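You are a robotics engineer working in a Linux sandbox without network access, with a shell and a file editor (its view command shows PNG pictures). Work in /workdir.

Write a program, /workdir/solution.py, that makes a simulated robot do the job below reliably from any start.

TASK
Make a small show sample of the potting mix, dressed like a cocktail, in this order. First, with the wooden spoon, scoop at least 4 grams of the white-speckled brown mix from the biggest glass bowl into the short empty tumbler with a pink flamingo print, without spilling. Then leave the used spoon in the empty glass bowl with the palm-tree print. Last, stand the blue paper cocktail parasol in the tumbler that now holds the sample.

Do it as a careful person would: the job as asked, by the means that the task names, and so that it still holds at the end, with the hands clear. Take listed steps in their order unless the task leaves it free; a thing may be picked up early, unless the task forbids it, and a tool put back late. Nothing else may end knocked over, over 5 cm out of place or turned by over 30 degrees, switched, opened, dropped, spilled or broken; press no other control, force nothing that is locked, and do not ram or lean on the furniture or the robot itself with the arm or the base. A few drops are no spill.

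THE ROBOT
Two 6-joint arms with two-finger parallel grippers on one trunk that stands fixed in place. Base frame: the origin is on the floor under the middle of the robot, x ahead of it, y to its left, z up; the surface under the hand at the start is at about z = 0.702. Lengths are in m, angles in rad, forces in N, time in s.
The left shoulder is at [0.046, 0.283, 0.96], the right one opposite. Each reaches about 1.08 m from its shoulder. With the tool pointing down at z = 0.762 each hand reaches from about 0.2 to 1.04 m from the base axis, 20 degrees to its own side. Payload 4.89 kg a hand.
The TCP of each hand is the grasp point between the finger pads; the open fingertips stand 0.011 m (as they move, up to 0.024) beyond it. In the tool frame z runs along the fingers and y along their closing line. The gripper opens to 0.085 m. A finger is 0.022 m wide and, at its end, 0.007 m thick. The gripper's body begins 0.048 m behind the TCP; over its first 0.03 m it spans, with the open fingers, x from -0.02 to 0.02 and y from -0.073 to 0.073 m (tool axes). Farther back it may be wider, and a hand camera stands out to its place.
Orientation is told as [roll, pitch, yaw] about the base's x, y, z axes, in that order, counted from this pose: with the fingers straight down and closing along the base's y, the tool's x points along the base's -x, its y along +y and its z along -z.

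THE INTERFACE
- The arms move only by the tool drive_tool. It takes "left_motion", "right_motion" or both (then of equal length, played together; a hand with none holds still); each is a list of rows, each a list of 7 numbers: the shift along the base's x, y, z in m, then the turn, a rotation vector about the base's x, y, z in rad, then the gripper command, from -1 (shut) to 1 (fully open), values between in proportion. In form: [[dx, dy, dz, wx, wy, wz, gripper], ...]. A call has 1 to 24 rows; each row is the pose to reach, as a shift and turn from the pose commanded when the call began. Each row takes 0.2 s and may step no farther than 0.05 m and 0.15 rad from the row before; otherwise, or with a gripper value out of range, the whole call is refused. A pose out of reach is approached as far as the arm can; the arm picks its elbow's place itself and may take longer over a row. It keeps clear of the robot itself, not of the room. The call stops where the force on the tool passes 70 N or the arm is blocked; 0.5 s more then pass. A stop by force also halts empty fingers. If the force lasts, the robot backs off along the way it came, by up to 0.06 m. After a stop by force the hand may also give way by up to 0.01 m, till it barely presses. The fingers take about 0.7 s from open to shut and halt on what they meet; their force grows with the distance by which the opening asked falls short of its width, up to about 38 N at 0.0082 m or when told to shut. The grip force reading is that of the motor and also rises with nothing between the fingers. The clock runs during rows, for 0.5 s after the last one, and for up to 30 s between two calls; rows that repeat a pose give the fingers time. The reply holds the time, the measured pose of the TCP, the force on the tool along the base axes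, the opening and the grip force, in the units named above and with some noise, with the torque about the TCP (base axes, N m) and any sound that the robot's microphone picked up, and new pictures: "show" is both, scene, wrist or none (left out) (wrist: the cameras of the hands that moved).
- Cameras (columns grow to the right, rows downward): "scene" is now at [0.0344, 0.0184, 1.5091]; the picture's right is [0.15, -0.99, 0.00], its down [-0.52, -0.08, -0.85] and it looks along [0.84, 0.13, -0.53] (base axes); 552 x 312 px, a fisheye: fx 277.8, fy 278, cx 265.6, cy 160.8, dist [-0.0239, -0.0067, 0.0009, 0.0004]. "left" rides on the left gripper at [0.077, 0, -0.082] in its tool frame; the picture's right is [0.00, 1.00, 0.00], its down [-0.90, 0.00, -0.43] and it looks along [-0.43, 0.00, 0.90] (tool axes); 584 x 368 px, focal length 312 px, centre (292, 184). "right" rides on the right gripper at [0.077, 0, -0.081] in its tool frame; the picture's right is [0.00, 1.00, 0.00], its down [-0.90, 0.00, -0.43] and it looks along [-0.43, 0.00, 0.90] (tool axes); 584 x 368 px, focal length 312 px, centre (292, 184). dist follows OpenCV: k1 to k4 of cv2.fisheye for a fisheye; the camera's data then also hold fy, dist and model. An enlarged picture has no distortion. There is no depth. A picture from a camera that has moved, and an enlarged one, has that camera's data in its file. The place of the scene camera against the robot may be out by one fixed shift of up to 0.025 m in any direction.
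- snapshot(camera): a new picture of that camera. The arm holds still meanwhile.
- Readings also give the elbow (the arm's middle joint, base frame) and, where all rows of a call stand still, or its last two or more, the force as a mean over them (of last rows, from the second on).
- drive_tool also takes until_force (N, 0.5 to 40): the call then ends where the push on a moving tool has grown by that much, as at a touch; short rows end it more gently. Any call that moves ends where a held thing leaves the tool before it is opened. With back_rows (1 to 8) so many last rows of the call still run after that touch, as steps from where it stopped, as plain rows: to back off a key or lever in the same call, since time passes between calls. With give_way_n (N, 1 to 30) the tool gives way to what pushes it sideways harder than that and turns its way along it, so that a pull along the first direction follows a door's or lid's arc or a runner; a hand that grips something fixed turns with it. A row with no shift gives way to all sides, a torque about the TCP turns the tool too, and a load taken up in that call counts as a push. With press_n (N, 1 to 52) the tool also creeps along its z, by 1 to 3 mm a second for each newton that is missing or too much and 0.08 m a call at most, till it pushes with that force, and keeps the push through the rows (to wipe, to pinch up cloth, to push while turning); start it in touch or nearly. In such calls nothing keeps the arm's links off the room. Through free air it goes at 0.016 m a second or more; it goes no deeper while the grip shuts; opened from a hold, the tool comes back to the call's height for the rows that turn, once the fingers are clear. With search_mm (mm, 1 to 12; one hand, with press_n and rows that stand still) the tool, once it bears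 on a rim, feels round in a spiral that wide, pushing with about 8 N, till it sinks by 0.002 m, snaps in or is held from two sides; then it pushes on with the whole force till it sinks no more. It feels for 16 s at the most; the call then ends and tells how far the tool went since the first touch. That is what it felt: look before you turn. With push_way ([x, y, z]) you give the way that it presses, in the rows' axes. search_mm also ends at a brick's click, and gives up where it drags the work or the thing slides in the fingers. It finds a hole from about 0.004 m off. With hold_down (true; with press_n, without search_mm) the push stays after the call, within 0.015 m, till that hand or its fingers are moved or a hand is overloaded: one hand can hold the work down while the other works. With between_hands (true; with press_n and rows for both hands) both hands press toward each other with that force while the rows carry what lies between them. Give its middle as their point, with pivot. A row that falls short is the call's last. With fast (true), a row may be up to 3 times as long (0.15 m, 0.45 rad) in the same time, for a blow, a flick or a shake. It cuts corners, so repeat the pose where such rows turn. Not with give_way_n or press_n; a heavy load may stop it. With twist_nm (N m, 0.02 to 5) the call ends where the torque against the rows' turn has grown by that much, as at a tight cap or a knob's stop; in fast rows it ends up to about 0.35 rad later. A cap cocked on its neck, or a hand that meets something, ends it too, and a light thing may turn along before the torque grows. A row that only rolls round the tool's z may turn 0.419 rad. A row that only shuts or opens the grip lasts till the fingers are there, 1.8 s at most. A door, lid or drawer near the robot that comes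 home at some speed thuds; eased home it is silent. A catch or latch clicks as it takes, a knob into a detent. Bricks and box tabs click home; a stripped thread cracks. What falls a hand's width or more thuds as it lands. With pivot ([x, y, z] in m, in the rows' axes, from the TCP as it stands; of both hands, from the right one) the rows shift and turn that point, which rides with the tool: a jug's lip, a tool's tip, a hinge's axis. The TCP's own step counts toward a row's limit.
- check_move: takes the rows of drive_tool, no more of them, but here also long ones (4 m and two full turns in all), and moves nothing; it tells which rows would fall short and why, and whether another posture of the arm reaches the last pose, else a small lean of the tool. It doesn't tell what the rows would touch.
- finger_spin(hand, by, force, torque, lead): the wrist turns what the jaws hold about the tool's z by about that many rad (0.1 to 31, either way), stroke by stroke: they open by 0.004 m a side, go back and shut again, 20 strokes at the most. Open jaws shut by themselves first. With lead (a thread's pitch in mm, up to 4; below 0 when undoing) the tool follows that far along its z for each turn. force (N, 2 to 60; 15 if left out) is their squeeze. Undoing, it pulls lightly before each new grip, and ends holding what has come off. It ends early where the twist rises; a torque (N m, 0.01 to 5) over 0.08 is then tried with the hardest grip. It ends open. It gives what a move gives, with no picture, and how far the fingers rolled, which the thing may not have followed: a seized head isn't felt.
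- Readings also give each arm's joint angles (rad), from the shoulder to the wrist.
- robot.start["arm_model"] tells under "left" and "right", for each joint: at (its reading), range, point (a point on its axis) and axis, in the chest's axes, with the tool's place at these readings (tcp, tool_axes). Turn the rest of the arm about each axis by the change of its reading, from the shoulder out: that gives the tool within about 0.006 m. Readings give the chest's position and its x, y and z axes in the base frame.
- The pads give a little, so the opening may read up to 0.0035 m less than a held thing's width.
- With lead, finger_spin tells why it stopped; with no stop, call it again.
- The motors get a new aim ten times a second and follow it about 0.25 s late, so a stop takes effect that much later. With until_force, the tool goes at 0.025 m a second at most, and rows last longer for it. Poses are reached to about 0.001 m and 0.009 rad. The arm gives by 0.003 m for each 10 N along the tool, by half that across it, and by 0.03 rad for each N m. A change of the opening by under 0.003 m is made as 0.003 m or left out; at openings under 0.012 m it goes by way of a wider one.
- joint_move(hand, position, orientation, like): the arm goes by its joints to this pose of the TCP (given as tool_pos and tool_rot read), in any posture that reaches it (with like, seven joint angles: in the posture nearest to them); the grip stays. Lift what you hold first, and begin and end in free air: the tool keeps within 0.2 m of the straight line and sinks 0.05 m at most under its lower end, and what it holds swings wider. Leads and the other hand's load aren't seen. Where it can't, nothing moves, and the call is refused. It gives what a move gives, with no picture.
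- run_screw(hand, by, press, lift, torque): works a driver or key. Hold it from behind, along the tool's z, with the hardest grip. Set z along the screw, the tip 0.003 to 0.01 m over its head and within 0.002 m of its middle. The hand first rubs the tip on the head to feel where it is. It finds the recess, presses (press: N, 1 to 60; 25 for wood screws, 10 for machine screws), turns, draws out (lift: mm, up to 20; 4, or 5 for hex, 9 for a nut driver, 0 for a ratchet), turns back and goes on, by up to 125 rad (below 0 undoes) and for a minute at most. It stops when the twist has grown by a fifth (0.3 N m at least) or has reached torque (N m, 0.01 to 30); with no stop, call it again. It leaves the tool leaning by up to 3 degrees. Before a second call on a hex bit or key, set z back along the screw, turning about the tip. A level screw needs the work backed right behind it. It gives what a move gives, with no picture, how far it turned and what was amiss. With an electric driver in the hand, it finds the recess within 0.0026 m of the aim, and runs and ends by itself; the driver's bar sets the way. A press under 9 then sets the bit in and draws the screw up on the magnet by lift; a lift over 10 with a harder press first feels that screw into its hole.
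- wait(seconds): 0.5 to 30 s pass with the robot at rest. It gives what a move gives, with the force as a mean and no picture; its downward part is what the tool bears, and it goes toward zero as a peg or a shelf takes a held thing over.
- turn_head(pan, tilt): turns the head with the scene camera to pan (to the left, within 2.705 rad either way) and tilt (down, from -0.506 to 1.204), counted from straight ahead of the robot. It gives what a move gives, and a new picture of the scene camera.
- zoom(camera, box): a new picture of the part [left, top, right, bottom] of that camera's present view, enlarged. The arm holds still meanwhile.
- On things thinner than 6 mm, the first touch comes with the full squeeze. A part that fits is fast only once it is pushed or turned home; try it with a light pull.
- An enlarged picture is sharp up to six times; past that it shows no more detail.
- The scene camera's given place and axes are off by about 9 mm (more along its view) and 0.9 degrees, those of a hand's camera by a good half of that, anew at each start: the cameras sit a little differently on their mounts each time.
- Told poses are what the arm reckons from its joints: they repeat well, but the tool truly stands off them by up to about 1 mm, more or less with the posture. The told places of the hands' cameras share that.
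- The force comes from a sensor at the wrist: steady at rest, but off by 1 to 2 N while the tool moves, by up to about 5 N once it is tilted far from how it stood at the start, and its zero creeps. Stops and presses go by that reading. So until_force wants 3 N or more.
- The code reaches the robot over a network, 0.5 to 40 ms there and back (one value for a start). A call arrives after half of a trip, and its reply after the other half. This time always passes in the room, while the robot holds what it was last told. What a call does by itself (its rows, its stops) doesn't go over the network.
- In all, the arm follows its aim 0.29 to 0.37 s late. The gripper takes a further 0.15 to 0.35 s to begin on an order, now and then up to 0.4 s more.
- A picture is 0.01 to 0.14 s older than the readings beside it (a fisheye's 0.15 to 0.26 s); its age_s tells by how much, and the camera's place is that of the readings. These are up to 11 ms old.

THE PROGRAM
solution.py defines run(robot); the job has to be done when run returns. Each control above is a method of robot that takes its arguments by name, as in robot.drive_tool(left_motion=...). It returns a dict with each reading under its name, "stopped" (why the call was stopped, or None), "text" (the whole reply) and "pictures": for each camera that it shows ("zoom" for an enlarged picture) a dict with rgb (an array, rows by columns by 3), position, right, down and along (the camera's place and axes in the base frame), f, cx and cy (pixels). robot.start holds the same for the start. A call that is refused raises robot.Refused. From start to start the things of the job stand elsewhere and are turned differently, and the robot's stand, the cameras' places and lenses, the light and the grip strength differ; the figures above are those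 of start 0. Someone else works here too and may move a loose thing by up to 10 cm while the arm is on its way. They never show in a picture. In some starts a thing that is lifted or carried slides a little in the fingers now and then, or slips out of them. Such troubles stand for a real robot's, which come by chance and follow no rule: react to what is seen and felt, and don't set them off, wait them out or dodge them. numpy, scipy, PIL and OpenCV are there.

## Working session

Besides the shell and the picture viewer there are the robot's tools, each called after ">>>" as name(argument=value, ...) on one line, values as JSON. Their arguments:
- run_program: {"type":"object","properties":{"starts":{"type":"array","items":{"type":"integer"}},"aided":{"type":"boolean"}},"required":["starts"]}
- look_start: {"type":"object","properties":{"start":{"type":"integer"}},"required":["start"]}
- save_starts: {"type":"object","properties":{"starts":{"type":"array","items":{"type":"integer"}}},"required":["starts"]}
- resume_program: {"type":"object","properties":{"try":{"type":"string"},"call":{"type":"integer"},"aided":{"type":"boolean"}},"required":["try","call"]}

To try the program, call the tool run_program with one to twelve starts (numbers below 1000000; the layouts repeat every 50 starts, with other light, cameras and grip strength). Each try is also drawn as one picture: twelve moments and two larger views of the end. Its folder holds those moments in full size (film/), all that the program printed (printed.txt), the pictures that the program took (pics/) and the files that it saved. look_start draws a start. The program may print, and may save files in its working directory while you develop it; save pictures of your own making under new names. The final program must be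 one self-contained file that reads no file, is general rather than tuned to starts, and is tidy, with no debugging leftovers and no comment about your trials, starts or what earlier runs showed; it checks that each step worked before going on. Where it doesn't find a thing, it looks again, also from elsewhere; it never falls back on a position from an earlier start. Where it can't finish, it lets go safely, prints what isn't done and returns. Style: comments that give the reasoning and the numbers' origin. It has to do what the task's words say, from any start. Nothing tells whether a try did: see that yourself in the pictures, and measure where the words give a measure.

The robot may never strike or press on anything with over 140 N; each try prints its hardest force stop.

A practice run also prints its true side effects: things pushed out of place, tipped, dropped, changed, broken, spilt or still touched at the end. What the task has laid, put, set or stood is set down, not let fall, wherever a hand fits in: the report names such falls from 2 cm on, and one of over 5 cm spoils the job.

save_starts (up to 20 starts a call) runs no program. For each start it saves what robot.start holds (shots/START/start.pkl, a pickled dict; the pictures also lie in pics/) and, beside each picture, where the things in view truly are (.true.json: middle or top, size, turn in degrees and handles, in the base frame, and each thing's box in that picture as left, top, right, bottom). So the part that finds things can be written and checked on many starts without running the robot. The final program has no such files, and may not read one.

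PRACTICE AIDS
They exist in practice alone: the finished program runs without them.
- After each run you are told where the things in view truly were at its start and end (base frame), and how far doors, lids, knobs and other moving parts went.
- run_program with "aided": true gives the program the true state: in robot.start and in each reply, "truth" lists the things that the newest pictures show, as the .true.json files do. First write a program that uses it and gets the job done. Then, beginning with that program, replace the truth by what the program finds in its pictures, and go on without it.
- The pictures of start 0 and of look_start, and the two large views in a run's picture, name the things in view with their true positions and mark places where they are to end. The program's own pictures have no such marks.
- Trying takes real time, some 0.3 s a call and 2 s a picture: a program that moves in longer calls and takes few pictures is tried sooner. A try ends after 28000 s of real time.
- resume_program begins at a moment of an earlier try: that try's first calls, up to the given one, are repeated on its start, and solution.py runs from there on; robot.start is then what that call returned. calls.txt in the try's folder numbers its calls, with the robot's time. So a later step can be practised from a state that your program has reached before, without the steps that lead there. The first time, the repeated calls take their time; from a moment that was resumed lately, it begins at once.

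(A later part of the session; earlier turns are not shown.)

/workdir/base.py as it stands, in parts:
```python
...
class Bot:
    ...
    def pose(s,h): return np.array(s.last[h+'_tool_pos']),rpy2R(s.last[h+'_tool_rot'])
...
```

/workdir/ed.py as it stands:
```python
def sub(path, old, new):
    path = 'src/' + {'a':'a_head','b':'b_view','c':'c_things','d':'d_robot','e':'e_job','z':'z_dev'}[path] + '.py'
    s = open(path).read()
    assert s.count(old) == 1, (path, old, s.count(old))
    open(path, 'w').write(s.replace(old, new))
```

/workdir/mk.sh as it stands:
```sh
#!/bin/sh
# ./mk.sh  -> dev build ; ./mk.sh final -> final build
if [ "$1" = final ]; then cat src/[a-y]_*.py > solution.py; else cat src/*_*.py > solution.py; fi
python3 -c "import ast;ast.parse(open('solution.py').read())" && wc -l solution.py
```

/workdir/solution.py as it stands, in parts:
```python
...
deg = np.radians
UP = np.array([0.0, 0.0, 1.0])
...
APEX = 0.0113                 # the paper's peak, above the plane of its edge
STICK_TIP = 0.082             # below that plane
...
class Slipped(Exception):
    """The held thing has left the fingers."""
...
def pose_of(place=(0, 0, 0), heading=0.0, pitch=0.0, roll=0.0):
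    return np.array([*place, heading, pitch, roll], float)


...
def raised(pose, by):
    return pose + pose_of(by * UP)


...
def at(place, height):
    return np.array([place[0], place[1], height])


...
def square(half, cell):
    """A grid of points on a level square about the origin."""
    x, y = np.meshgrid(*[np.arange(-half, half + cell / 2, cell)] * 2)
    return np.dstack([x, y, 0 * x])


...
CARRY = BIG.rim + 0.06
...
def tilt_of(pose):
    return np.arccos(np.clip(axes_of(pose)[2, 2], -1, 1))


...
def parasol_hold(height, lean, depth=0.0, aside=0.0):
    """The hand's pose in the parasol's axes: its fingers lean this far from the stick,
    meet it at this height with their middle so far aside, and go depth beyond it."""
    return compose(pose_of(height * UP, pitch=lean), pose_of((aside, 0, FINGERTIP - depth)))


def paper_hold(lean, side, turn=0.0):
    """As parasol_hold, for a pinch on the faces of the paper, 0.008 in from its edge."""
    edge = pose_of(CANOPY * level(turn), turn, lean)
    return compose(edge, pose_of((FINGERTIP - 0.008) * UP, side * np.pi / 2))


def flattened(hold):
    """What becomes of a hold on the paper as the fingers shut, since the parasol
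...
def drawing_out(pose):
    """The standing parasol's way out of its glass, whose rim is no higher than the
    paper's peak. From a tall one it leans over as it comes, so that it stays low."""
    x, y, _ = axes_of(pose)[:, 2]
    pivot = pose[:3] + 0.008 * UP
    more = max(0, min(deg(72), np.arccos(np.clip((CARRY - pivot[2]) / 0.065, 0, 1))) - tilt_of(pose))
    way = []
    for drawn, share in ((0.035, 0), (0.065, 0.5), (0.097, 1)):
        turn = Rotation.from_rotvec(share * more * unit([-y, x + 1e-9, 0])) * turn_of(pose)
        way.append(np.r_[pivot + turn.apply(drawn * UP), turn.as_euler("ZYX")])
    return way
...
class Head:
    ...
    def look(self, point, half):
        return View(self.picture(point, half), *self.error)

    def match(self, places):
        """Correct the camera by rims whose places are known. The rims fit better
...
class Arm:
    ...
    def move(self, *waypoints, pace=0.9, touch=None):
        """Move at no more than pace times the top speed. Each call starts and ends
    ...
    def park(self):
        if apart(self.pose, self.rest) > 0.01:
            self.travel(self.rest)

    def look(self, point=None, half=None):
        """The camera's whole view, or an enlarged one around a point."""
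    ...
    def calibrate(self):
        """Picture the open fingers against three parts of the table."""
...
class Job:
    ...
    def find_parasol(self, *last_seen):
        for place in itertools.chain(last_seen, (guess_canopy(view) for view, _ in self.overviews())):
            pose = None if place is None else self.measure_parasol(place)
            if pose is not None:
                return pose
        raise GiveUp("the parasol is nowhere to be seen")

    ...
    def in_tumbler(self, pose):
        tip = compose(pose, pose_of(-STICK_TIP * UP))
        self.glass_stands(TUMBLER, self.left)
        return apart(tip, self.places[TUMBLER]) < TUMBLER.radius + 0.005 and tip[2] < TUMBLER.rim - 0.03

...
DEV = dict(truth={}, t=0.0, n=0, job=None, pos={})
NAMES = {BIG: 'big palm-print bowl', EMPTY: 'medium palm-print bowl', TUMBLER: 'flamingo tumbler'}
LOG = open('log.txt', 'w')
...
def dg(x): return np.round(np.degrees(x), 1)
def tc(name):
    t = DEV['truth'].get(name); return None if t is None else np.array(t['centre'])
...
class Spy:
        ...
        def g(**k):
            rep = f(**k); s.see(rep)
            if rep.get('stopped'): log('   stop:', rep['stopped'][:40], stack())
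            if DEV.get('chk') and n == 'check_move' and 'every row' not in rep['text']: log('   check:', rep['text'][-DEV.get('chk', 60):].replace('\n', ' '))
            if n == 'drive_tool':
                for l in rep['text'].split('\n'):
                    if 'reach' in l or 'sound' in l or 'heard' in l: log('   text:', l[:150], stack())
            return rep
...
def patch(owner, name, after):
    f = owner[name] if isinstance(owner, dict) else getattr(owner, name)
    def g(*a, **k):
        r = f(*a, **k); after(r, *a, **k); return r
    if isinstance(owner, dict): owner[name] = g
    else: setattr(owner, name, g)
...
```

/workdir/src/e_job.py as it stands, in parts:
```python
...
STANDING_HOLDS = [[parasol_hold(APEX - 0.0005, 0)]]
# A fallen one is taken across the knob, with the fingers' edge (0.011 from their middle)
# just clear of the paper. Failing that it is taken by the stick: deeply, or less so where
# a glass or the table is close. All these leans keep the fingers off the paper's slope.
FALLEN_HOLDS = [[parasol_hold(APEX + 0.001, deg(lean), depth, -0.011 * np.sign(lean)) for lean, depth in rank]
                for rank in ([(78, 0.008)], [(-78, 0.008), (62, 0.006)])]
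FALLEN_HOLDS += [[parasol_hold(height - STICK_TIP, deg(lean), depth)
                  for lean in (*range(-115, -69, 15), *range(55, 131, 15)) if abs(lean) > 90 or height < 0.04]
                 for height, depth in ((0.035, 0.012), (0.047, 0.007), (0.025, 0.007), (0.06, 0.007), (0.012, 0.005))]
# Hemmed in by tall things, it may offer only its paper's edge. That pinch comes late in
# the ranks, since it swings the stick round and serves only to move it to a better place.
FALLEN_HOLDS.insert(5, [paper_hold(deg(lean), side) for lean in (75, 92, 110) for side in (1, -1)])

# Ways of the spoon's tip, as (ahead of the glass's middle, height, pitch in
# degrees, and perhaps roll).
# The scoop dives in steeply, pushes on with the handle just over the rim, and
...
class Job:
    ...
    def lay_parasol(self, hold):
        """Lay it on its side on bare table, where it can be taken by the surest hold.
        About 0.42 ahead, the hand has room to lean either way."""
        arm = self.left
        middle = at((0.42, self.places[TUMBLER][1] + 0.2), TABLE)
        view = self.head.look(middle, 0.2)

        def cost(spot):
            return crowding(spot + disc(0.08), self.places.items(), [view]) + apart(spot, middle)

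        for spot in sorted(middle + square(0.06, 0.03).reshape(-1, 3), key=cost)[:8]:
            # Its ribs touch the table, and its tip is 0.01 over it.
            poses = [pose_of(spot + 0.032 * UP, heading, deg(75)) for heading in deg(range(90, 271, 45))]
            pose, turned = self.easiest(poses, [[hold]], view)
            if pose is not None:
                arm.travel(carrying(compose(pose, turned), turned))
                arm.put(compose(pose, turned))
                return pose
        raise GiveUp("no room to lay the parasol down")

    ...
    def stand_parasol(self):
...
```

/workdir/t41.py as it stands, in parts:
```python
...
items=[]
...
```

```bash
cd /workdir && python3 - <<'E'
from ed import sub
s=open('src/e_job.py').read()
a=s.index("# A fallen one is taken across the knob"); b=s.index("# Ways of the spoon's tip")
s=s[:a]+'''# A fallen one is taken across the knob, with the fingers' edge (0.011 from their middle)
# just clear of the paper. Failing that it is taken by the stick: deeply, or less so where
# a glass or the table is close. All these leans keep the fingers off the paper's slope.
FALLEN_HOLDS = [[parasol_hold(APEX + 0.001, deg(lean), depth, -0.011 * np.sign(lean)) for lean, depth in rank]
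                for rank in ([(78, 0.008)], [(-78, 0.008), (62, 0.006)])]
FALLEN_HOLDS += [[parasol_hold(up - STICK_TIP, deg(lean), depth)
                  for lean in (*range(-115, -69, 15), *range(55, 131, 15)) if abs(lean) > 90 or up < 0.04]
                 for up, depth in ((0.035, 0.012), (0.047, 0.007), (0.025, 0.007), (0.06, 0.007), (0.012, 0.005))]
# Hemmed in by tall things, it may offer only its paper's edge or, upside down, the end of
# its stick. These holds come late in the ranks, since they only serve to move it away.
FALLEN_HOLDS.insert(5, [paper_hold(deg(lean), side) for lean in (75, 92, 110) for side in (1, -1)])
FALLEN_HOLDS.append([parasol_hold(0.006 - STICK_TIP, deg(lean), 0.006) for lean in (-155, 155, 178)])

'''+s[b:]
open('src/e_job.py','w').write(s)
sub('e', '''        """Lay it on its side on bare table, where it can be taken by the surest hold.
        About 0.42 ahead, the hand has room to lean either way."""''', '''        """Lay it on bare table, where it can be taken by a better hold: on its side, or
        failing that upside down. About 0.42 ahead, the hand has room to lean either way."""''')
sub('e', """        for spot in sorted(middle + square(0.06, 0.03).reshape(-1, 3), key=cost)[:8]:
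            # Its ribs touch the table, and its tip is 0.01 over it.
            poses = [pose_of(spot + 0.032 * UP, heading, deg(75)) for heading in deg(range(90, 271, 45))]
""", """        spots = sorted(middle + square(0.06, 0.03).reshape(-1, 3), key=cost)[:8]
        # At these heights and tilts its ribs touch the table, and its tip or its knob nearly does.
        for (height, tilt), spot in itertools.product(((0.032, 75), (0.018, 148)), spots):
            poses = [pose_of(spot + height * UP, heading, deg(tilt)) for heading in deg(range(90, 271, 45))]
""")
sub('c', '''paper's peak. From a tall one it leans over as it comes, so that it stays low."""''', '''paper's peak. From a low one it comes upright; from a tall one it leans over as
    it comes, so that it stays low."""''')
sub('c', "more = max(0, min(deg(72), np.arccos(np.clip((CARRY - pivot[2]) / 0.065, 0, 1))) - tilt_of(pose))", "more = min(deg(72), np.arccos(np.clip((CARRY - pivot[2]) / 0.065, 0, 1))) - tilt_of(pose)")
E
cat > exp_rec.py <<'E'

def run(robot):
    spy = Spy(robot)
    pics = {s: spy.snapshot(camera=s)['pictures'][s] for s in ('left', 'right')}
    spy.start = dict(spy.wait(seconds=0.5), pictures=pics)
    j = Job(spy); arm = j.left
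    patch(Job, 'take_parasol', lambda r, s, p, slack: print('miss' if r is None else 'P' if flattened(r) is not None else 'S' if r[2] < 0 else 'L%d' % dg(r[4]) if tilt_of(p) > 0.8 else 'K', end=' '))
    patch(Job, 'lay_parasol', lambda r, s, h: print('laid', end=' '))
    Slipped.__init__ = lambda s: print('LOST', end=' ')
    try:
        arm.move(raised(arm.pose, max(0, 1.05 - arm.pose[2]))); arm.park(); arm.calibrate()
        j.head.look(np.array([0.6, -0.05, 0.75]), 0.4)
        j.places = {g: at(tc(n), g.rim) for g, n in NAMES.items()}; j.head.match(j.places)
        j.stand_parasol(); print('ok', DEV['truth']['paper cocktail parasol']['tilt'])
    except Exception: traceback.print_exc(file=LOG); print(traceback.format_exc()[-300:])
E
./mk.sh && cat exp_rec.py >> solution.py; grep -n " 9[0-4]\.[0-9] s" runs/084_start306/calls.txt | head
```

```text
1603 solution.py
127:127 90.6 s drive_tool
128:128 90.6 s check_move
129:129 90.7 s check_move
130:130 90.7 s check_move
131:131 90.7 s check_move
132:132 93.2 s drive_tool
133:133 93.3 s zoom
134:134 93.3 s check_move
135:135 93.3 s check_move
136:136 94.8 s drive_tool
```

>>> resume_program(try="090_start319", call=236, aided=true)

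```text
start 319: the program ran to its end; ended at 271 s after 137 calls; force stops 0; side effects: none; picture: runs/091_start319/film.png
truly, at the start (base frame, m): wooden spoon middle [0.495, -0.165, 0.71], turned 88.0 degrees; big palm-print bowl middle [0.85, -0.106, 0.758], turned -90.0 degrees; flamingo tumbler middle [0.308, -0.058, 0.745], turned -37.0 degrees; medium palm-print bowl middle [0.625, -0.175, 0.742], turned -85.0 degrees; paper cocktail parasol middle [0.871, 0.119, 0.83], turned -85.0 degrees; small flamingo bowl middle [0.66, 0.195, 0.738], turned -35.0 degrees; palm-print tumbler middle [0.69, 0.335, 0.745], turned 0.0 degrees; plain glass tumbler middle [0.565, 0.325, 0.745], turned -20.0 degrees; potted climbing plant middle [0.74, -0.37, 0.815], turned -90.0 degrees; flamingo stirrer middle [0.888, 0.129, 0.808], turned -89.0 degrees; potted tradescantia middle [0.859, 0.259, 0.863], turned -90.0 degrees; spotted paper straw middle [0.892, 0.115, 0.825], turned -88.0 degrees; small nursery pot middle [0.545, -0.42, 0.744], turned -90.0 degrees; flour scoop middle [0.515, 0.13, 0.723], turned -86.0 degrees; tall flamingo glass middle [0.879, 0.12, 0.782], turned -90.0 degrees; small palm-print bowl middle [0.675, 0.025, 0.738], turned -70.0 degrees
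truly, at the end (base frame, m): wooden spoon middle [0.495, -0.165, 0.71], turned 88.0 degrees; big palm-print bowl middle [0.85, -0.106, 0.758], turned -90.0 degrees; flamingo tumbler middle [0.308, -0.058, 0.745], turned -37.0 degrees; medium palm-print bowl middle [0.625, -0.175, 0.742], turned -85.0 degrees; paper cocktail parasol middle [0.285, -0.071, 0.76], turned 171.0 degrees; small nursery pot middle [0.545, -0.42, 0.744], turned -90.0 degrees; plain glass tumbler middle [0.565, 0.325, 0.745], turned -20.0 degrees
truly, parts that move: left table drawer slides from 0 (shut) to 300 (open) mm: 0 at the start, 0 to 0 on the way, 0 at the end
S laid L78 ok 9
```

>>> resume_program(try="084_start302", call=328, aided=true)

```text
start 302: the program ran to its end; ended at 618 s after 477 calls; force stops 0; side effects: none; picture: runs/092_start302/film.png
truly, at the start (base frame, m): wooden spoon middle [0.595, -0.165, 0.71], turned 88.0 degrees; big palm-print bowl middle [0.95, -0.106, 0.758], turned -90.0 degrees; flamingo tumbler middle [0.448, 0.01, 0.745], turned -57.0 degrees; medium palm-print bowl middle [0.725, -0.175, 0.742], turned -85.0 degrees; paper cocktail parasol middle [0.971, 0.119, 0.83], turned -85.0 degrees; small nursery pot middle [0.645, -0.42, 0.744], turned -90.0 degrees; potted climbing plant middle [0.84, -0.37, 0.815], turned -90.0 degrees; plain glass tumbler middle [0.665, 0.325, 0.745], turned -20.0 degrees; flour scoop middle [0.615, 0.13, 0.723], turned -86.0 degrees; small flamingo bowl middle [0.76, 0.195, 0.738], turned -35.0 degrees; palm-print tumbler middle [0.79, 0.335, 0.745], turned 0.0 degrees
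truly, at the end (base frame, m): wooden spoon middle [0.595, -0.165, 0.71], turned 88.0 degrees; big palm-print bowl middle [0.95, -0.106, 0.758], turned -90.0 degrees; flamingo tumbler middle [0.448, 0.01, 0.745], turned -57.0 degrees; medium palm-print bowl middle [0.725, -0.175, 0.742], turned -85.0 degrees; paper cocktail parasol middle [0.835, 0.172, 0.746], turned 83.0 degrees; small palm-print bowl middle [0.775, 0.025, 0.738], turned -70.0 degrees; flour scoop middle [0.615, 0.13, 0.723], turned -86.0 degrees; small flamingo bowl middle [0.76, 0.195, 0.738], turned -35.0 degrees; flamingo stirrer middle [0.988, 0.128, 0.809], turned -83.0 degrees; spotted paper straw middle [0.992, 0.117, 0.825], turned -81.0 degrees; plain glass tumbler middle [0.665, 0.325, 0.745], turned -20.0 degrees; tall flamingo glass middle [0.979, 0.121, 0.782], turned -90.0 degrees; palm-print tumbler middle [0.79, 0.335, 0.745], turned 0.0 degrees; potted tradescantia middle [0.959, 0.261, 0.863], turned -92.0 degrees; left table drawer middle [0.505, 0.007, 0.597], slid to 0.0 (shut 0.0, open 0.3)
truly, parts that move: left table drawer slides from 0 (shut) to 300 (open) mm: 0 at the start, 0 to 0 on the way, 0 at the end
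miss miss miss miss miss miss miss miss miss miss miss miss miss miss rasol
    for count in tries(14, "the parasol doesn't come to stand in the tumbler"):
                 ~~~~~^^^^^^^^^^^^^^^^^^^^^^^^^^^^^^^^^^^^^^^^^^^^^^^^^^^^^^^^
  File "solution.py", line 955, in tries
    raise GiveUp(trouble)
<run_path>.GiveUp: the parasol doesn't come to stand in the tumbler
```

>>> resume_program(try="090_start311", call=194, aided=true)

```text
start 311: the program ran to its end; ended at 310 s after 1892 calls; force stops 0; side effects: none; picture: runs/093_start311/film.png
truly, at the start (base frame, m): wooden spoon middle [0.495, -0.115, 0.71], turned 88.0 degrees; big palm-print bowl middle [0.85, -0.056, 0.758], turned -90.0 degrees; flamingo tumbler middle [0.284, 0.03, 0.745], turned -90.0 degrees; medium palm-print bowl middle [0.625, -0.125, 0.742], turned -85.0 degrees; paper cocktail parasol middle [0.871, 0.169, 0.83], turned -85.0 degrees; palm-print tumbler middle [0.69, 0.385, 0.745], turned 0.0 degrees; plain glass tumbler middle [0.565, 0.375, 0.745], turned -20.0 degrees; small flamingo bowl middle [0.66, 0.245, 0.738], turned -35.0 degrees; potted tradescantia middle [0.859, 0.309, 0.863], turned -90.0 degrees; flamingo stirrer middle [0.888, 0.179, 0.808], turned -89.0 degrees; potted climbing plant middle [0.74, -0.32, 0.815], turned -90.0 degrees; small nursery pot middle [0.545, -0.37, 0.744], turned -90.0 degrees; spotted paper straw middle [0.892, 0.165, 0.825], turned -88.0 degrees; flour scoop middle [0.515, 0.18, 0.723], turned -86.0 degrees; tall flamingo glass middle [0.879, 0.17, 0.782], turned -90.0 degrees; small palm-print bowl middle [0.675, 0.075, 0.738], turned -70.0 degrees
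truly, at the end (base frame, m): wooden spoon middle [0.495, -0.115, 0.71], turned 88.0 degrees; big palm-print bowl middle [0.85, -0.056, 0.758], turned -90.0 degrees; flamingo tumbler middle [0.284, 0.03, 0.745], turned -90.0 degrees; medium palm-print bowl middle [0.625, -0.125, 0.742], turned -85.0 degrees; paper cocktail parasol middle [0.278, 0.042, 0.756], turned -62.0 degrees; small nursery pot middle [0.545, -0.37, 0.744], turned -90.0 degrees; left table drawer middle [0.405, 0.057, 0.597], slid to 0.0 (shut 0.0, open 0.3); flour scoop middle [0.515, 0.18, 0.723], turned -86.0 degrees; kitchen scale tare button middle [0.499, -0.63, 0.721], slid to -0.0 (shut 0.0, open 0.002)
truly, parts that move: kitchen scale tare button slides from 0 (shut) to 2 (open) mm: -0 at the start, -0 to -0 on the way, -0 at the end; left table drawer slides from 0 (shut) to 300 (open) mm: 0 at the start, 0 to 0 on the way, 0 at the end
miss miss miss miss miss miss miss miss miss miss miss miss miss miss rasol
    for count in tries(14, "the parasol doesn't come to stand in the tumbler"):
                 ~~~~~^^^^^^^^^^^^^^^^^^^^^^^^^^^^^^^^^^^^^^^^^^^^^^^^^^^^^^^^
  File "solution.py", line 955, in tries
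    raise GiveUp(trouble)
<run_path>.GiveUp: the parasol doesn't come to stand in the tumbler
```

```bash
cd /workdir && grep -v "canopy .* 1 \[" runs/092_start302/log.txt | cut -c1-130 | head -40; echo; head -12 runs/093_start311/log.txt | cut -c1-130; grep easiest runs/091_start319/log.txt
```

```text
267.8 mount left [ 3  4 -6] 0.2
267.8 head True [  2 -10  -6] ('big bowl', [950, -106], array([0, 0])) ('empty bowl', [725, -175], array([0, 0])) ('tumbler', [448
274.1   canopy 5 2 [837 154 716] 151.8 150 miss 0.5 [ 0 -1 -3]
274.1   easiest 9 -92 -25.0 [-85.7  -3.2   1.5]
287.0   canopy 8 2 [834 160 724] 147.3 150 miss 0.2 [1 2 8]
288.9    stop: stopped in row 2 (left hand): the force  stand_parasol>take_parasol>close_in
290.0 parasol taken False 0.0197 
299.1   canopy 10 2 [838 154 714] 152.2 150 miss 0.5 [ 1 -1 -4]
299.1   easiest 9 -92 25.0 [91.3  2.7 -2.7]
312.8   canopy 13 2 [837 157 718] 150.2 150 miss 0.2 [-1  1  1]
314.5    stop: stopped in row 2 (left hand): the force  stand_parasol>take_parasol>close_in
315.6 parasol taken False 0.0197 
325.1   canopy 15 2 [838 154 714] 151.9 150 miss 0.4 [-1  1 -4]
325.1   easiest 9 -92 25.0 [91.2  3.  -2.6]
338.5   canopy 18 2 [837 157 718] 150.3 150 miss 0.1 [ 1 -1  1]
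340.3    stop: stopped in row 2 (left hand): the force  stand_parasol>take_parasol>close_in
341.5 parasol taken False 0.0197 
350.9   canopy 20 2 [838 154 714] 151.9 150 miss 0.5 [ 1  1 -4]
350.9   easiest 9 -92 -25.0 [-49.9   1.9 -16.7]
361.9    stop: stopped in row 1 (left hand): the force  stand_parasol>take_parasol>close_in
363.1 parasol taken False 0.0201 
368.8   canopy 24 2 [838 154 715] 151.6 150 miss 0.5 [ 1 -1 -4]
368.8   easiest 9 -92 25.0 [118.4   1.2  11.3]
384.0    stop: stopped in row 2 (left hand): the force  stand_parasol>take_parasol>close_in
385.1 parasol taken False 0.0197 
396.6   canopy 28 2 [838 154 714] 151.8 150 miss 0.5 [ 1  0 -4]
396.6   easiest 9 -92 25.0 [94.3  3.2 -1.3]
410.7   canopy 31 2 [836 157 719] 149.9 150 miss 0.2 [-1  0  1]
412.4    stop: stopped in row 2 (left hand): the force  stand_parasol>take_parasol>close_in
413.5 parasol taken False 0.0204 
423.4   canopy 33 2 [838 154 714] 152.0 150 miss 0.4 [-1  2 -5]
423.4   easiest 9 -92 -25.0 [-48.6   2.6 -17.4]
433.9    stop: stopped in row 1 (left hand): the force  stand_parasol>take_parasol>close_in
435.0 parasol taken False 0.0201 
440.8   canopy 37 2 [838 154 714] 151.6 150 miss 0.5 [ 1 -1 -4]
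440.8   easiest 9 -92 25.0 [95.9  3.4 -0.4]
454.6   canopy 40 2 [836 157 719] 149.9 150 miss 0.2 [0 1 2]
456.3    stop: stopped in row 2 (left hand): the force  stand_parasol>take_parasol>close_in
457.4 parasol taken False 0.0204 
465.7    * MOVED flamingo stirrer [ 1 -1  0] tilt 15 stand_parasol>find_parasol>measure_parasol

157.0 mount left [ 1  1 10] -0.2
157.0 head False [-10 -35 -55] ('big bowl', [850, -56], array([0, 0])) ('empty bowl', [625, -125], array([0, 0])) ('tumbler', [284
163.0   canopy 5 2 [272  58 784] 27.4 29 miss 0.2 [-2  0  0]
163.0   easiest 1 35 0.0 [-19.  -20.2 -18.8]
167.0   canopy 6 1 [270  59 787] 27.4 29 miss 0.1 [-3 -1 -4]
167.0   canopy 6 1 [270  59 787] 27.4 29 miss 0.1 [-3 -1 -4]
168.0   canopy 7 1 [270  58 786] 27.4 29 miss 0.2 [-2 -1 -3]
168.0   canopy 7 2 [271  58 785] 29.7 29 miss 0.2 [-1  0 -2]
168.0 parasol taken False 0.02 
173.5   canopy 9 2 [272  57 784] 27.0 29 miss 0.2 [ 0 -3  0]
173.5   easiest 1 35 0.0 [ -0.  -12.7 -24. ]
177.1   canopy 10 1 [270  58 787] 27.0 29 miss 0.1 [ 1 -2 -4]
187.5   easiest 9 -46 50.0 [ 20.6 -28.1   1.1]
208.2   easiest 1 None
208.2   easiest 1 -46 50.0 [-5.6 54.8 -8.4]
226.5   easiest 9 26 78.0 [7.6 8.  2.8]
245.1   easiest 1 26 78.0 [46.2 71.4 -9.3]
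```

```bash
cd /workdir && python3 - <<'E'
from ed import sub
sub('e', """        pose, settings = self.find_parasol(), 0
""", """        pose, stood = self.find_parasol(), 0
""")
sub('e', "BARE_SIDES[settings % 3]", "BARE_SIDES[stood % 3]")
sub('e', """            settings += set_at is not None
            # If it has slid along the rim into a deep lean, another side is tried.
            if set_at is not None and self.in_tumbler(pose) and (tilt_of(pose) < deg(20) or settings >= 3):
                self.left.park()
                return
""", """            if self.in_tumbler(pose):
                stood += 1
                # If it only fell in, or slid along the rim into a deep lean, other sides are tried.
                if stood > 3 or (set_at is not None and tilt_of(pose) < deg(20)):
                    self.left.park()
                    return
""")
E
./mk.sh && cat exp_rec.py >> solution.py && cat >> solution.py <<'E'
_e = Job.easiest
def _once(s, poses, ranks, *a):
    if ranks is FALLEN_HOLDS and not DEV.get('once'):
        DEV['once'] = 1; ranks = ranks[-1:]
    return _e(s, poses, ranks, *a)
Job.easiest = _once
E
```

```text
1604 solution.py
```

>>> resume_program(try="090_start319", call=236, aided=true)

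```text
start 319: the program ran to its end; ended at 294 s after 642 calls; force stops 0; side effects: none; picture: runs/094_start319/film.png
truly, at the start (base frame, m): wooden spoon middle [0.495, -0.165, 0.71], turned 88.0 degrees; big palm-print bowl middle [0.85, -0.106, 0.758], turned -90.0 degrees; flamingo tumbler middle [0.308, -0.058, 0.745], turned -37.0 degrees; medium palm-print bowl middle [0.625, -0.175, 0.742], turned -85.0 degrees; paper cocktail parasol middle [0.871, 0.119, 0.83], turned -85.0 degrees; small flamingo bowl middle [0.66, 0.195, 0.738], turned -35.0 degrees; palm-print tumbler middle [0.69, 0.335, 0.745], turned 0.0 degrees; plain glass tumbler middle [0.565, 0.325, 0.745], turned -20.0 degrees; potted climbing plant middle [0.74, -0.37, 0.815], turned -90.0 degrees; flamingo stirrer middle [0.888, 0.129, 0.808], turned -89.0 degrees; potted tradescantia middle [0.859, 0.259, 0.863], turned -90.0 degrees; spotted paper straw middle [0.892, 0.115, 0.825], turned -88.0 degrees; small nursery pot middle [0.545, -0.42, 0.744], turned -90.0 degrees; flour scoop middle [0.515, 0.13, 0.723], turned -86.0 degrees; tall flamingo glass middle [0.879, 0.12, 0.782], turned -90.0 degrees; small palm-print bowl middle [0.675, 0.025, 0.738], turned -70.0 degrees
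truly, at the end (base frame, m): wooden spoon middle [0.495, -0.165, 0.71], turned 88.0 degrees; big palm-print bowl middle [0.85, -0.106, 0.758], turned -90.0 degrees; flamingo tumbler middle [0.308, -0.058, 0.745], turned -37.0 degrees; medium palm-print bowl middle [0.625, -0.175, 0.742], turned -85.0 degrees; paper cocktail parasol middle [0.286, -0.071, 0.76], turned 173.0 degrees; small nursery pot middle [0.545, -0.42, 0.744], turned -90.0 degrees; plain glass tumbler middle [0.565, 0.325, 0.745], turned -20.0 degrees
truly, parts that move: left table drawer slides from 0 (shut) to 300 (open) mm: 0 at the start, 0 to 0 on the way, 0 at the end
miss miss miss miss S laid L78 ok 10
```

```bash
cd /workdir && grep -v "canopy .* 1 \[" runs/094_start319/log.txt | cut -c1-130 | head -40
```

```text
180.9 mount left [1 4 5] 0.1
180.9 head True [ -8 -12   6] ('big bowl', [850, -106], array([0, 0])) ('empty bowl', [625, -175], array([0, 0])) ('tumbler', [308
187.8   canopy 5 2 [248 -87 718] 158.4 155 miss 0.2 [-1  1  0]
187.8   easiest 1 None
187.8 parasol taken False 0.0852 
191.8   canopy 8 2 [248 -87 718] 158.3 155 miss 0.2 [0 1 1]
191.8   track 9 tumbler 0.0 q 0.65 [0 0]
191.8   easiest 9 None
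191.8 parasol taken False 0.0852 
198.3   canopy 12 2 [248 -87 717] 158.8 155 miss 0.3 [-1 -1 -1]
198.3   track 13 tumbler 0.0 q 0.65 [0 0]
198.3   easiest 9 None
198.3 parasol taken False 0.0852 
205.0   canopy 16 2 [248 -87 718] 158.2 155 miss 0.2 [-1  0  0]
205.0   track 17 tumbler 0.0 q 0.66 [0 0]
205.0   easiest 9 None
205.0 parasol taken False 0.0852 
211.8   canopy 20 2 [248 -87 719] 158.3 155 miss 0.2 [0 0 1]
211.8   track 21 tumbler 0.0 q 0.65 [0 0]
211.8   easiest 9 -46 50.0 [ 16.6 -28.3  -0.6]
224.4   canopy 24 2 [247 -88 720] 156.6 155 miss 0.2 [1 1 1]
226.8   canopy 25 3 [247 -88 719] 156.7 155 miss 0.2 [1 0 1]
232.3 parasol taken True 0.004 [0 1 1]
232.3   easiest 1 None
232.3 parasol set -150.0 False
232.3   easiest 1 -46 50.0 [-11.   54.1 -16.6]
245.5    * MOVED paper cocktail parasol [ 3 -7 -6] tilt 70 stand_parasol>lay_parasol
250.3   canopy 30 2 [366 194 730] 69.9 70 miss 0.2 [2 1 2]
250.3   track 31 tumbler 0.0 q 0.68 [0 0]
250.3   easiest 9 26 78.0 [7.4 8.1 1.6]
260.8   canopy 34 2 [365 193 731] 69.7 70 miss 0.2 [1 1 1]
269.0 parasol taken True 0.0036 [0 1 1]
269.0   easiest 1 26 78.0 [46.2 71.4 -9.3]
273.0   track 38 tumbler 0.0 q 0.54 [0 0]
274.1   track 39 tumbler 0.0 q 0.49 [0 0]
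277.9    stop: stopped in row 2 (left hand): the force  stand_parasol>set_parasol
281.3 parasol set -150.0 [ 0  0 -1]
287.8   canopy 41 2 [282 -73 791] 9.9 10 miss 0.2 [-3  0  1]
287.8   track 42 tumbler 0.0 q 0.42 [0 0]
```

```bash
cd /workdir && ./mk.sh && cat exp_rec.py >> solution.py
```

```text
1604 solution.py
```

>>> resume_program(try="084_start306", call=132, aided=true)

```text
start 306: the program ran to its end; ended at 295 s after 353 calls; force stops 0; side effects: none; picture: runs/095_start306/film.png
truly, at the start (base frame, m): wooden spoon middle [0.595, -0.065, 0.71], turned 88.0 degrees; big palm-print bowl middle [0.95, -0.006, 0.758], turned -90.0 degrees; flamingo tumbler middle [0.491, 0.088, 0.745], turned -26.0 degrees; medium palm-print bowl middle [0.725, -0.075, 0.742], turned -85.0 degrees; paper cocktail parasol middle [0.971, 0.219, 0.83], turned -85.0 degrees; flour scoop middle [0.615, 0.23, 0.723], turned -86.0 degrees; small nursery pot middle [0.645, -0.32, 0.744], turned -90.0 degrees; plain glass tumbler middle [0.665, 0.425, 0.745], turned -20.0 degrees; small flamingo bowl middle [0.76, 0.295, 0.738], turned -35.0 degrees; potted climbing plant middle [0.84, -0.27, 0.815], turned -90.0 degrees; small palm-print bowl middle [0.775, 0.125, 0.738], turned -70.0 degrees; left table drawer middle [0.505, 0.107, 0.597], slid to 0.0 (shut 0.0, open 0.3)
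truly, at the end (base frame, m): wooden spoon middle [0.595, -0.065, 0.71], turned 88.0 degrees; big palm-print bowl middle [0.95, -0.006, 0.758], turned -90.0 degrees; flamingo tumbler middle [0.491, 0.088, 0.745], turned -26.0 degrees; medium palm-print bowl middle [0.725, -0.075, 0.742], turned -85.0 degrees; paper cocktail parasol middle [0.467, 0.076, 0.76], turned 156.0 degrees
truly, parts that move: left table drawer slides from 0 (shut) to 300 (open) mm: 0 at the start, 0 to 0 on the way, 0 at the end
miss miss S laid S laid L78 ok 9
```

```bash
cd /workdir && grep -v "canopy .* 1 \[\|track" runs/095_start306/log.txt | cut -c1-130 | head -40
```

```text
106.9 mount left [ 3 -5  0] -0.3
106.9 head True [ 4  2 12] ('big bowl', [950, -6], array([0, 0])) ('empty bowl', [725, -75], array([0, 0])) ('tumbler', [491, 88],
113.2   canopy 5 2 [810 211 719] 146.2 148 miss 0.5 [10 -6  1]
113.2   easiest 9 None
113.2 parasol taken False 0.0848 
122.0   canopy 8 2 [809 210 720] 144.8 148 miss 0.4 [ 4 12  4]
122.0   easiest 9 -92 -25.0 [-0.8 -3.7 21. ]
133.9   canopy 12 2 [807 210 721] 147.6 148 miss 0.2 [2 5 3]
138.8 parasol taken False 0.0203 
142.7   canopy 15 2 [809 210 720] 145.4 148 miss 0.4 [-11   6   3]
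142.7   easiest 9 -92 -25.0 [-1.2 -3.2 20.7]
154.9   canopy 19 2 [807 210 721] 148.1 148 miss 0.2 [-4  3  3]
161.2    * MOVED paper cocktail parasol [ 2 -4  1] tilt 150 stand_parasol>take_parasol
163.4 parasol taken True 0.004 [-2  1  3]
163.4   easiest 1 None
163.4 parasol set -150.0 False
163.4   easiest 1 None
163.4   easiest 1 None
163.4   easiest 1 None
163.4   easiest 1 None
163.4   easiest 1 None
163.4   easiest 1 None
163.4   easiest 1 None
163.4   easiest 1 None
163.4   easiest 1 -92 -25.0 [-90.  -7.   0.]
175.3    stop: stopped in row 5 (left hand): the force  stand_parasol>lay_parasol
188.7   canopy 25 2 [421 288 718] 149.9 148 miss 0.2 [-2 -2  0]
188.7   easiest 9 -55 50.0 [ 83.7 -20.4  -6.8]
203.6   canopy 29 2 [419 288 719] 149.2 148 miss 0.1 [ 1 -2  1]
206.1   canopy 30 3 [419 289 719] 149.4 148 miss 0.2 [ 1 -1  1]
211.8 parasol taken True 0.004 [-1 -1  1]
211.8   easiest 1 None
211.8 parasol set -150.0 False
211.8   easiest 1 -55 50.0 [-84.4  54.8   8.4]
228.7    stop: stopped in row 6 (left hand): the force  stand_parasol>lay_parasol
230.8    * MOVED paper cocktail parasol [ 4 -3 -5] tilt 70 stand_parasol>lay_parasol
242.6   canopy 35 2 [399 284 730] 68.7 70 miss 0.1 [-2  3  1]
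242.6   easiest 9 26 78.0 [-95.9   9.3   2.9]
256.8   canopy 39 2 [398 283 732] 69.3 70 miss 0.2 [1 2 1]
265.4 parasol taken True 0.0036 [0 0 1]
```

```bash
cd /workdir && awk 'length>112{print FILENAME": "FNR": "length": "$0}' src/[a-y]*.py; ./mk.sh; cp -r src src_bak13
```

```text
src/c_things.py: 163: 113:         doubt = np.maximum(9 * slide, -3 * slide) + 0.3 * np.minimum(pivot, 0.15) + 0.02 * (g[:, 2] / 0.004) ** 2
src/c_things.py: 243: 115:             return np.concatenate([((view.project(paper) @ COMPASS.T).max(0) - reach) / view.pixels_per_m(pose[:3])
src/d_robot.py: 82: 113:             self.error, agreed = head_error(eye, (seen - eye - shift) @ turn + eye, np.array([*places.values()]))
src/e_job.py: 26: 114:                  for up, depth in ((0.035, 0.012), (0.047, 0.007), (0.025, 0.007), (0.06, 0.007), (0.012, 0.005))]
src/e_job.py: 168: 114:             fit = max(fit_spoon(views, guess), *find_spoons(views[0], guess, 0.15, posture_of(guess)), key=credit)
src/e_job.py: 238: 116:             cost = (crowding(points, glassware, views) + 50 * max(0, 0.002 - clearance(points + way_out, glassware))
src/e_job.py: 263: 114:         if not self.close_in(arm, [raised(grip, up) for up in np.linspace(0.14, 0.03, 5)], self.spoon_lies_still):
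src/e_job.py: 339: 116:             if self.close_in(self.right, self.tip_way(glass, way, swing), lambda: self.glass_and_hold(glass), pace):
src/e_job.py: 346: 115:         self.bring_spoon(glass, [(ahead - 0.01, glass.rim + 0.07, 5), (ahead, glass.rim + 0.012, pitch)], pace=0.7)
src/e_job.py: 421: 115:                 pose, miss = min((measure_canopy([other, view], place) for other in views), key=lambda fit: fit[1])
src/e_job.py: 563: 115:             return compose(pose_of(tip, 0, deg(7) * np.cos(side), -deg(7) * np.sin(side)), pose_of(STICK_TIP * UP))
1604 solution.py
```

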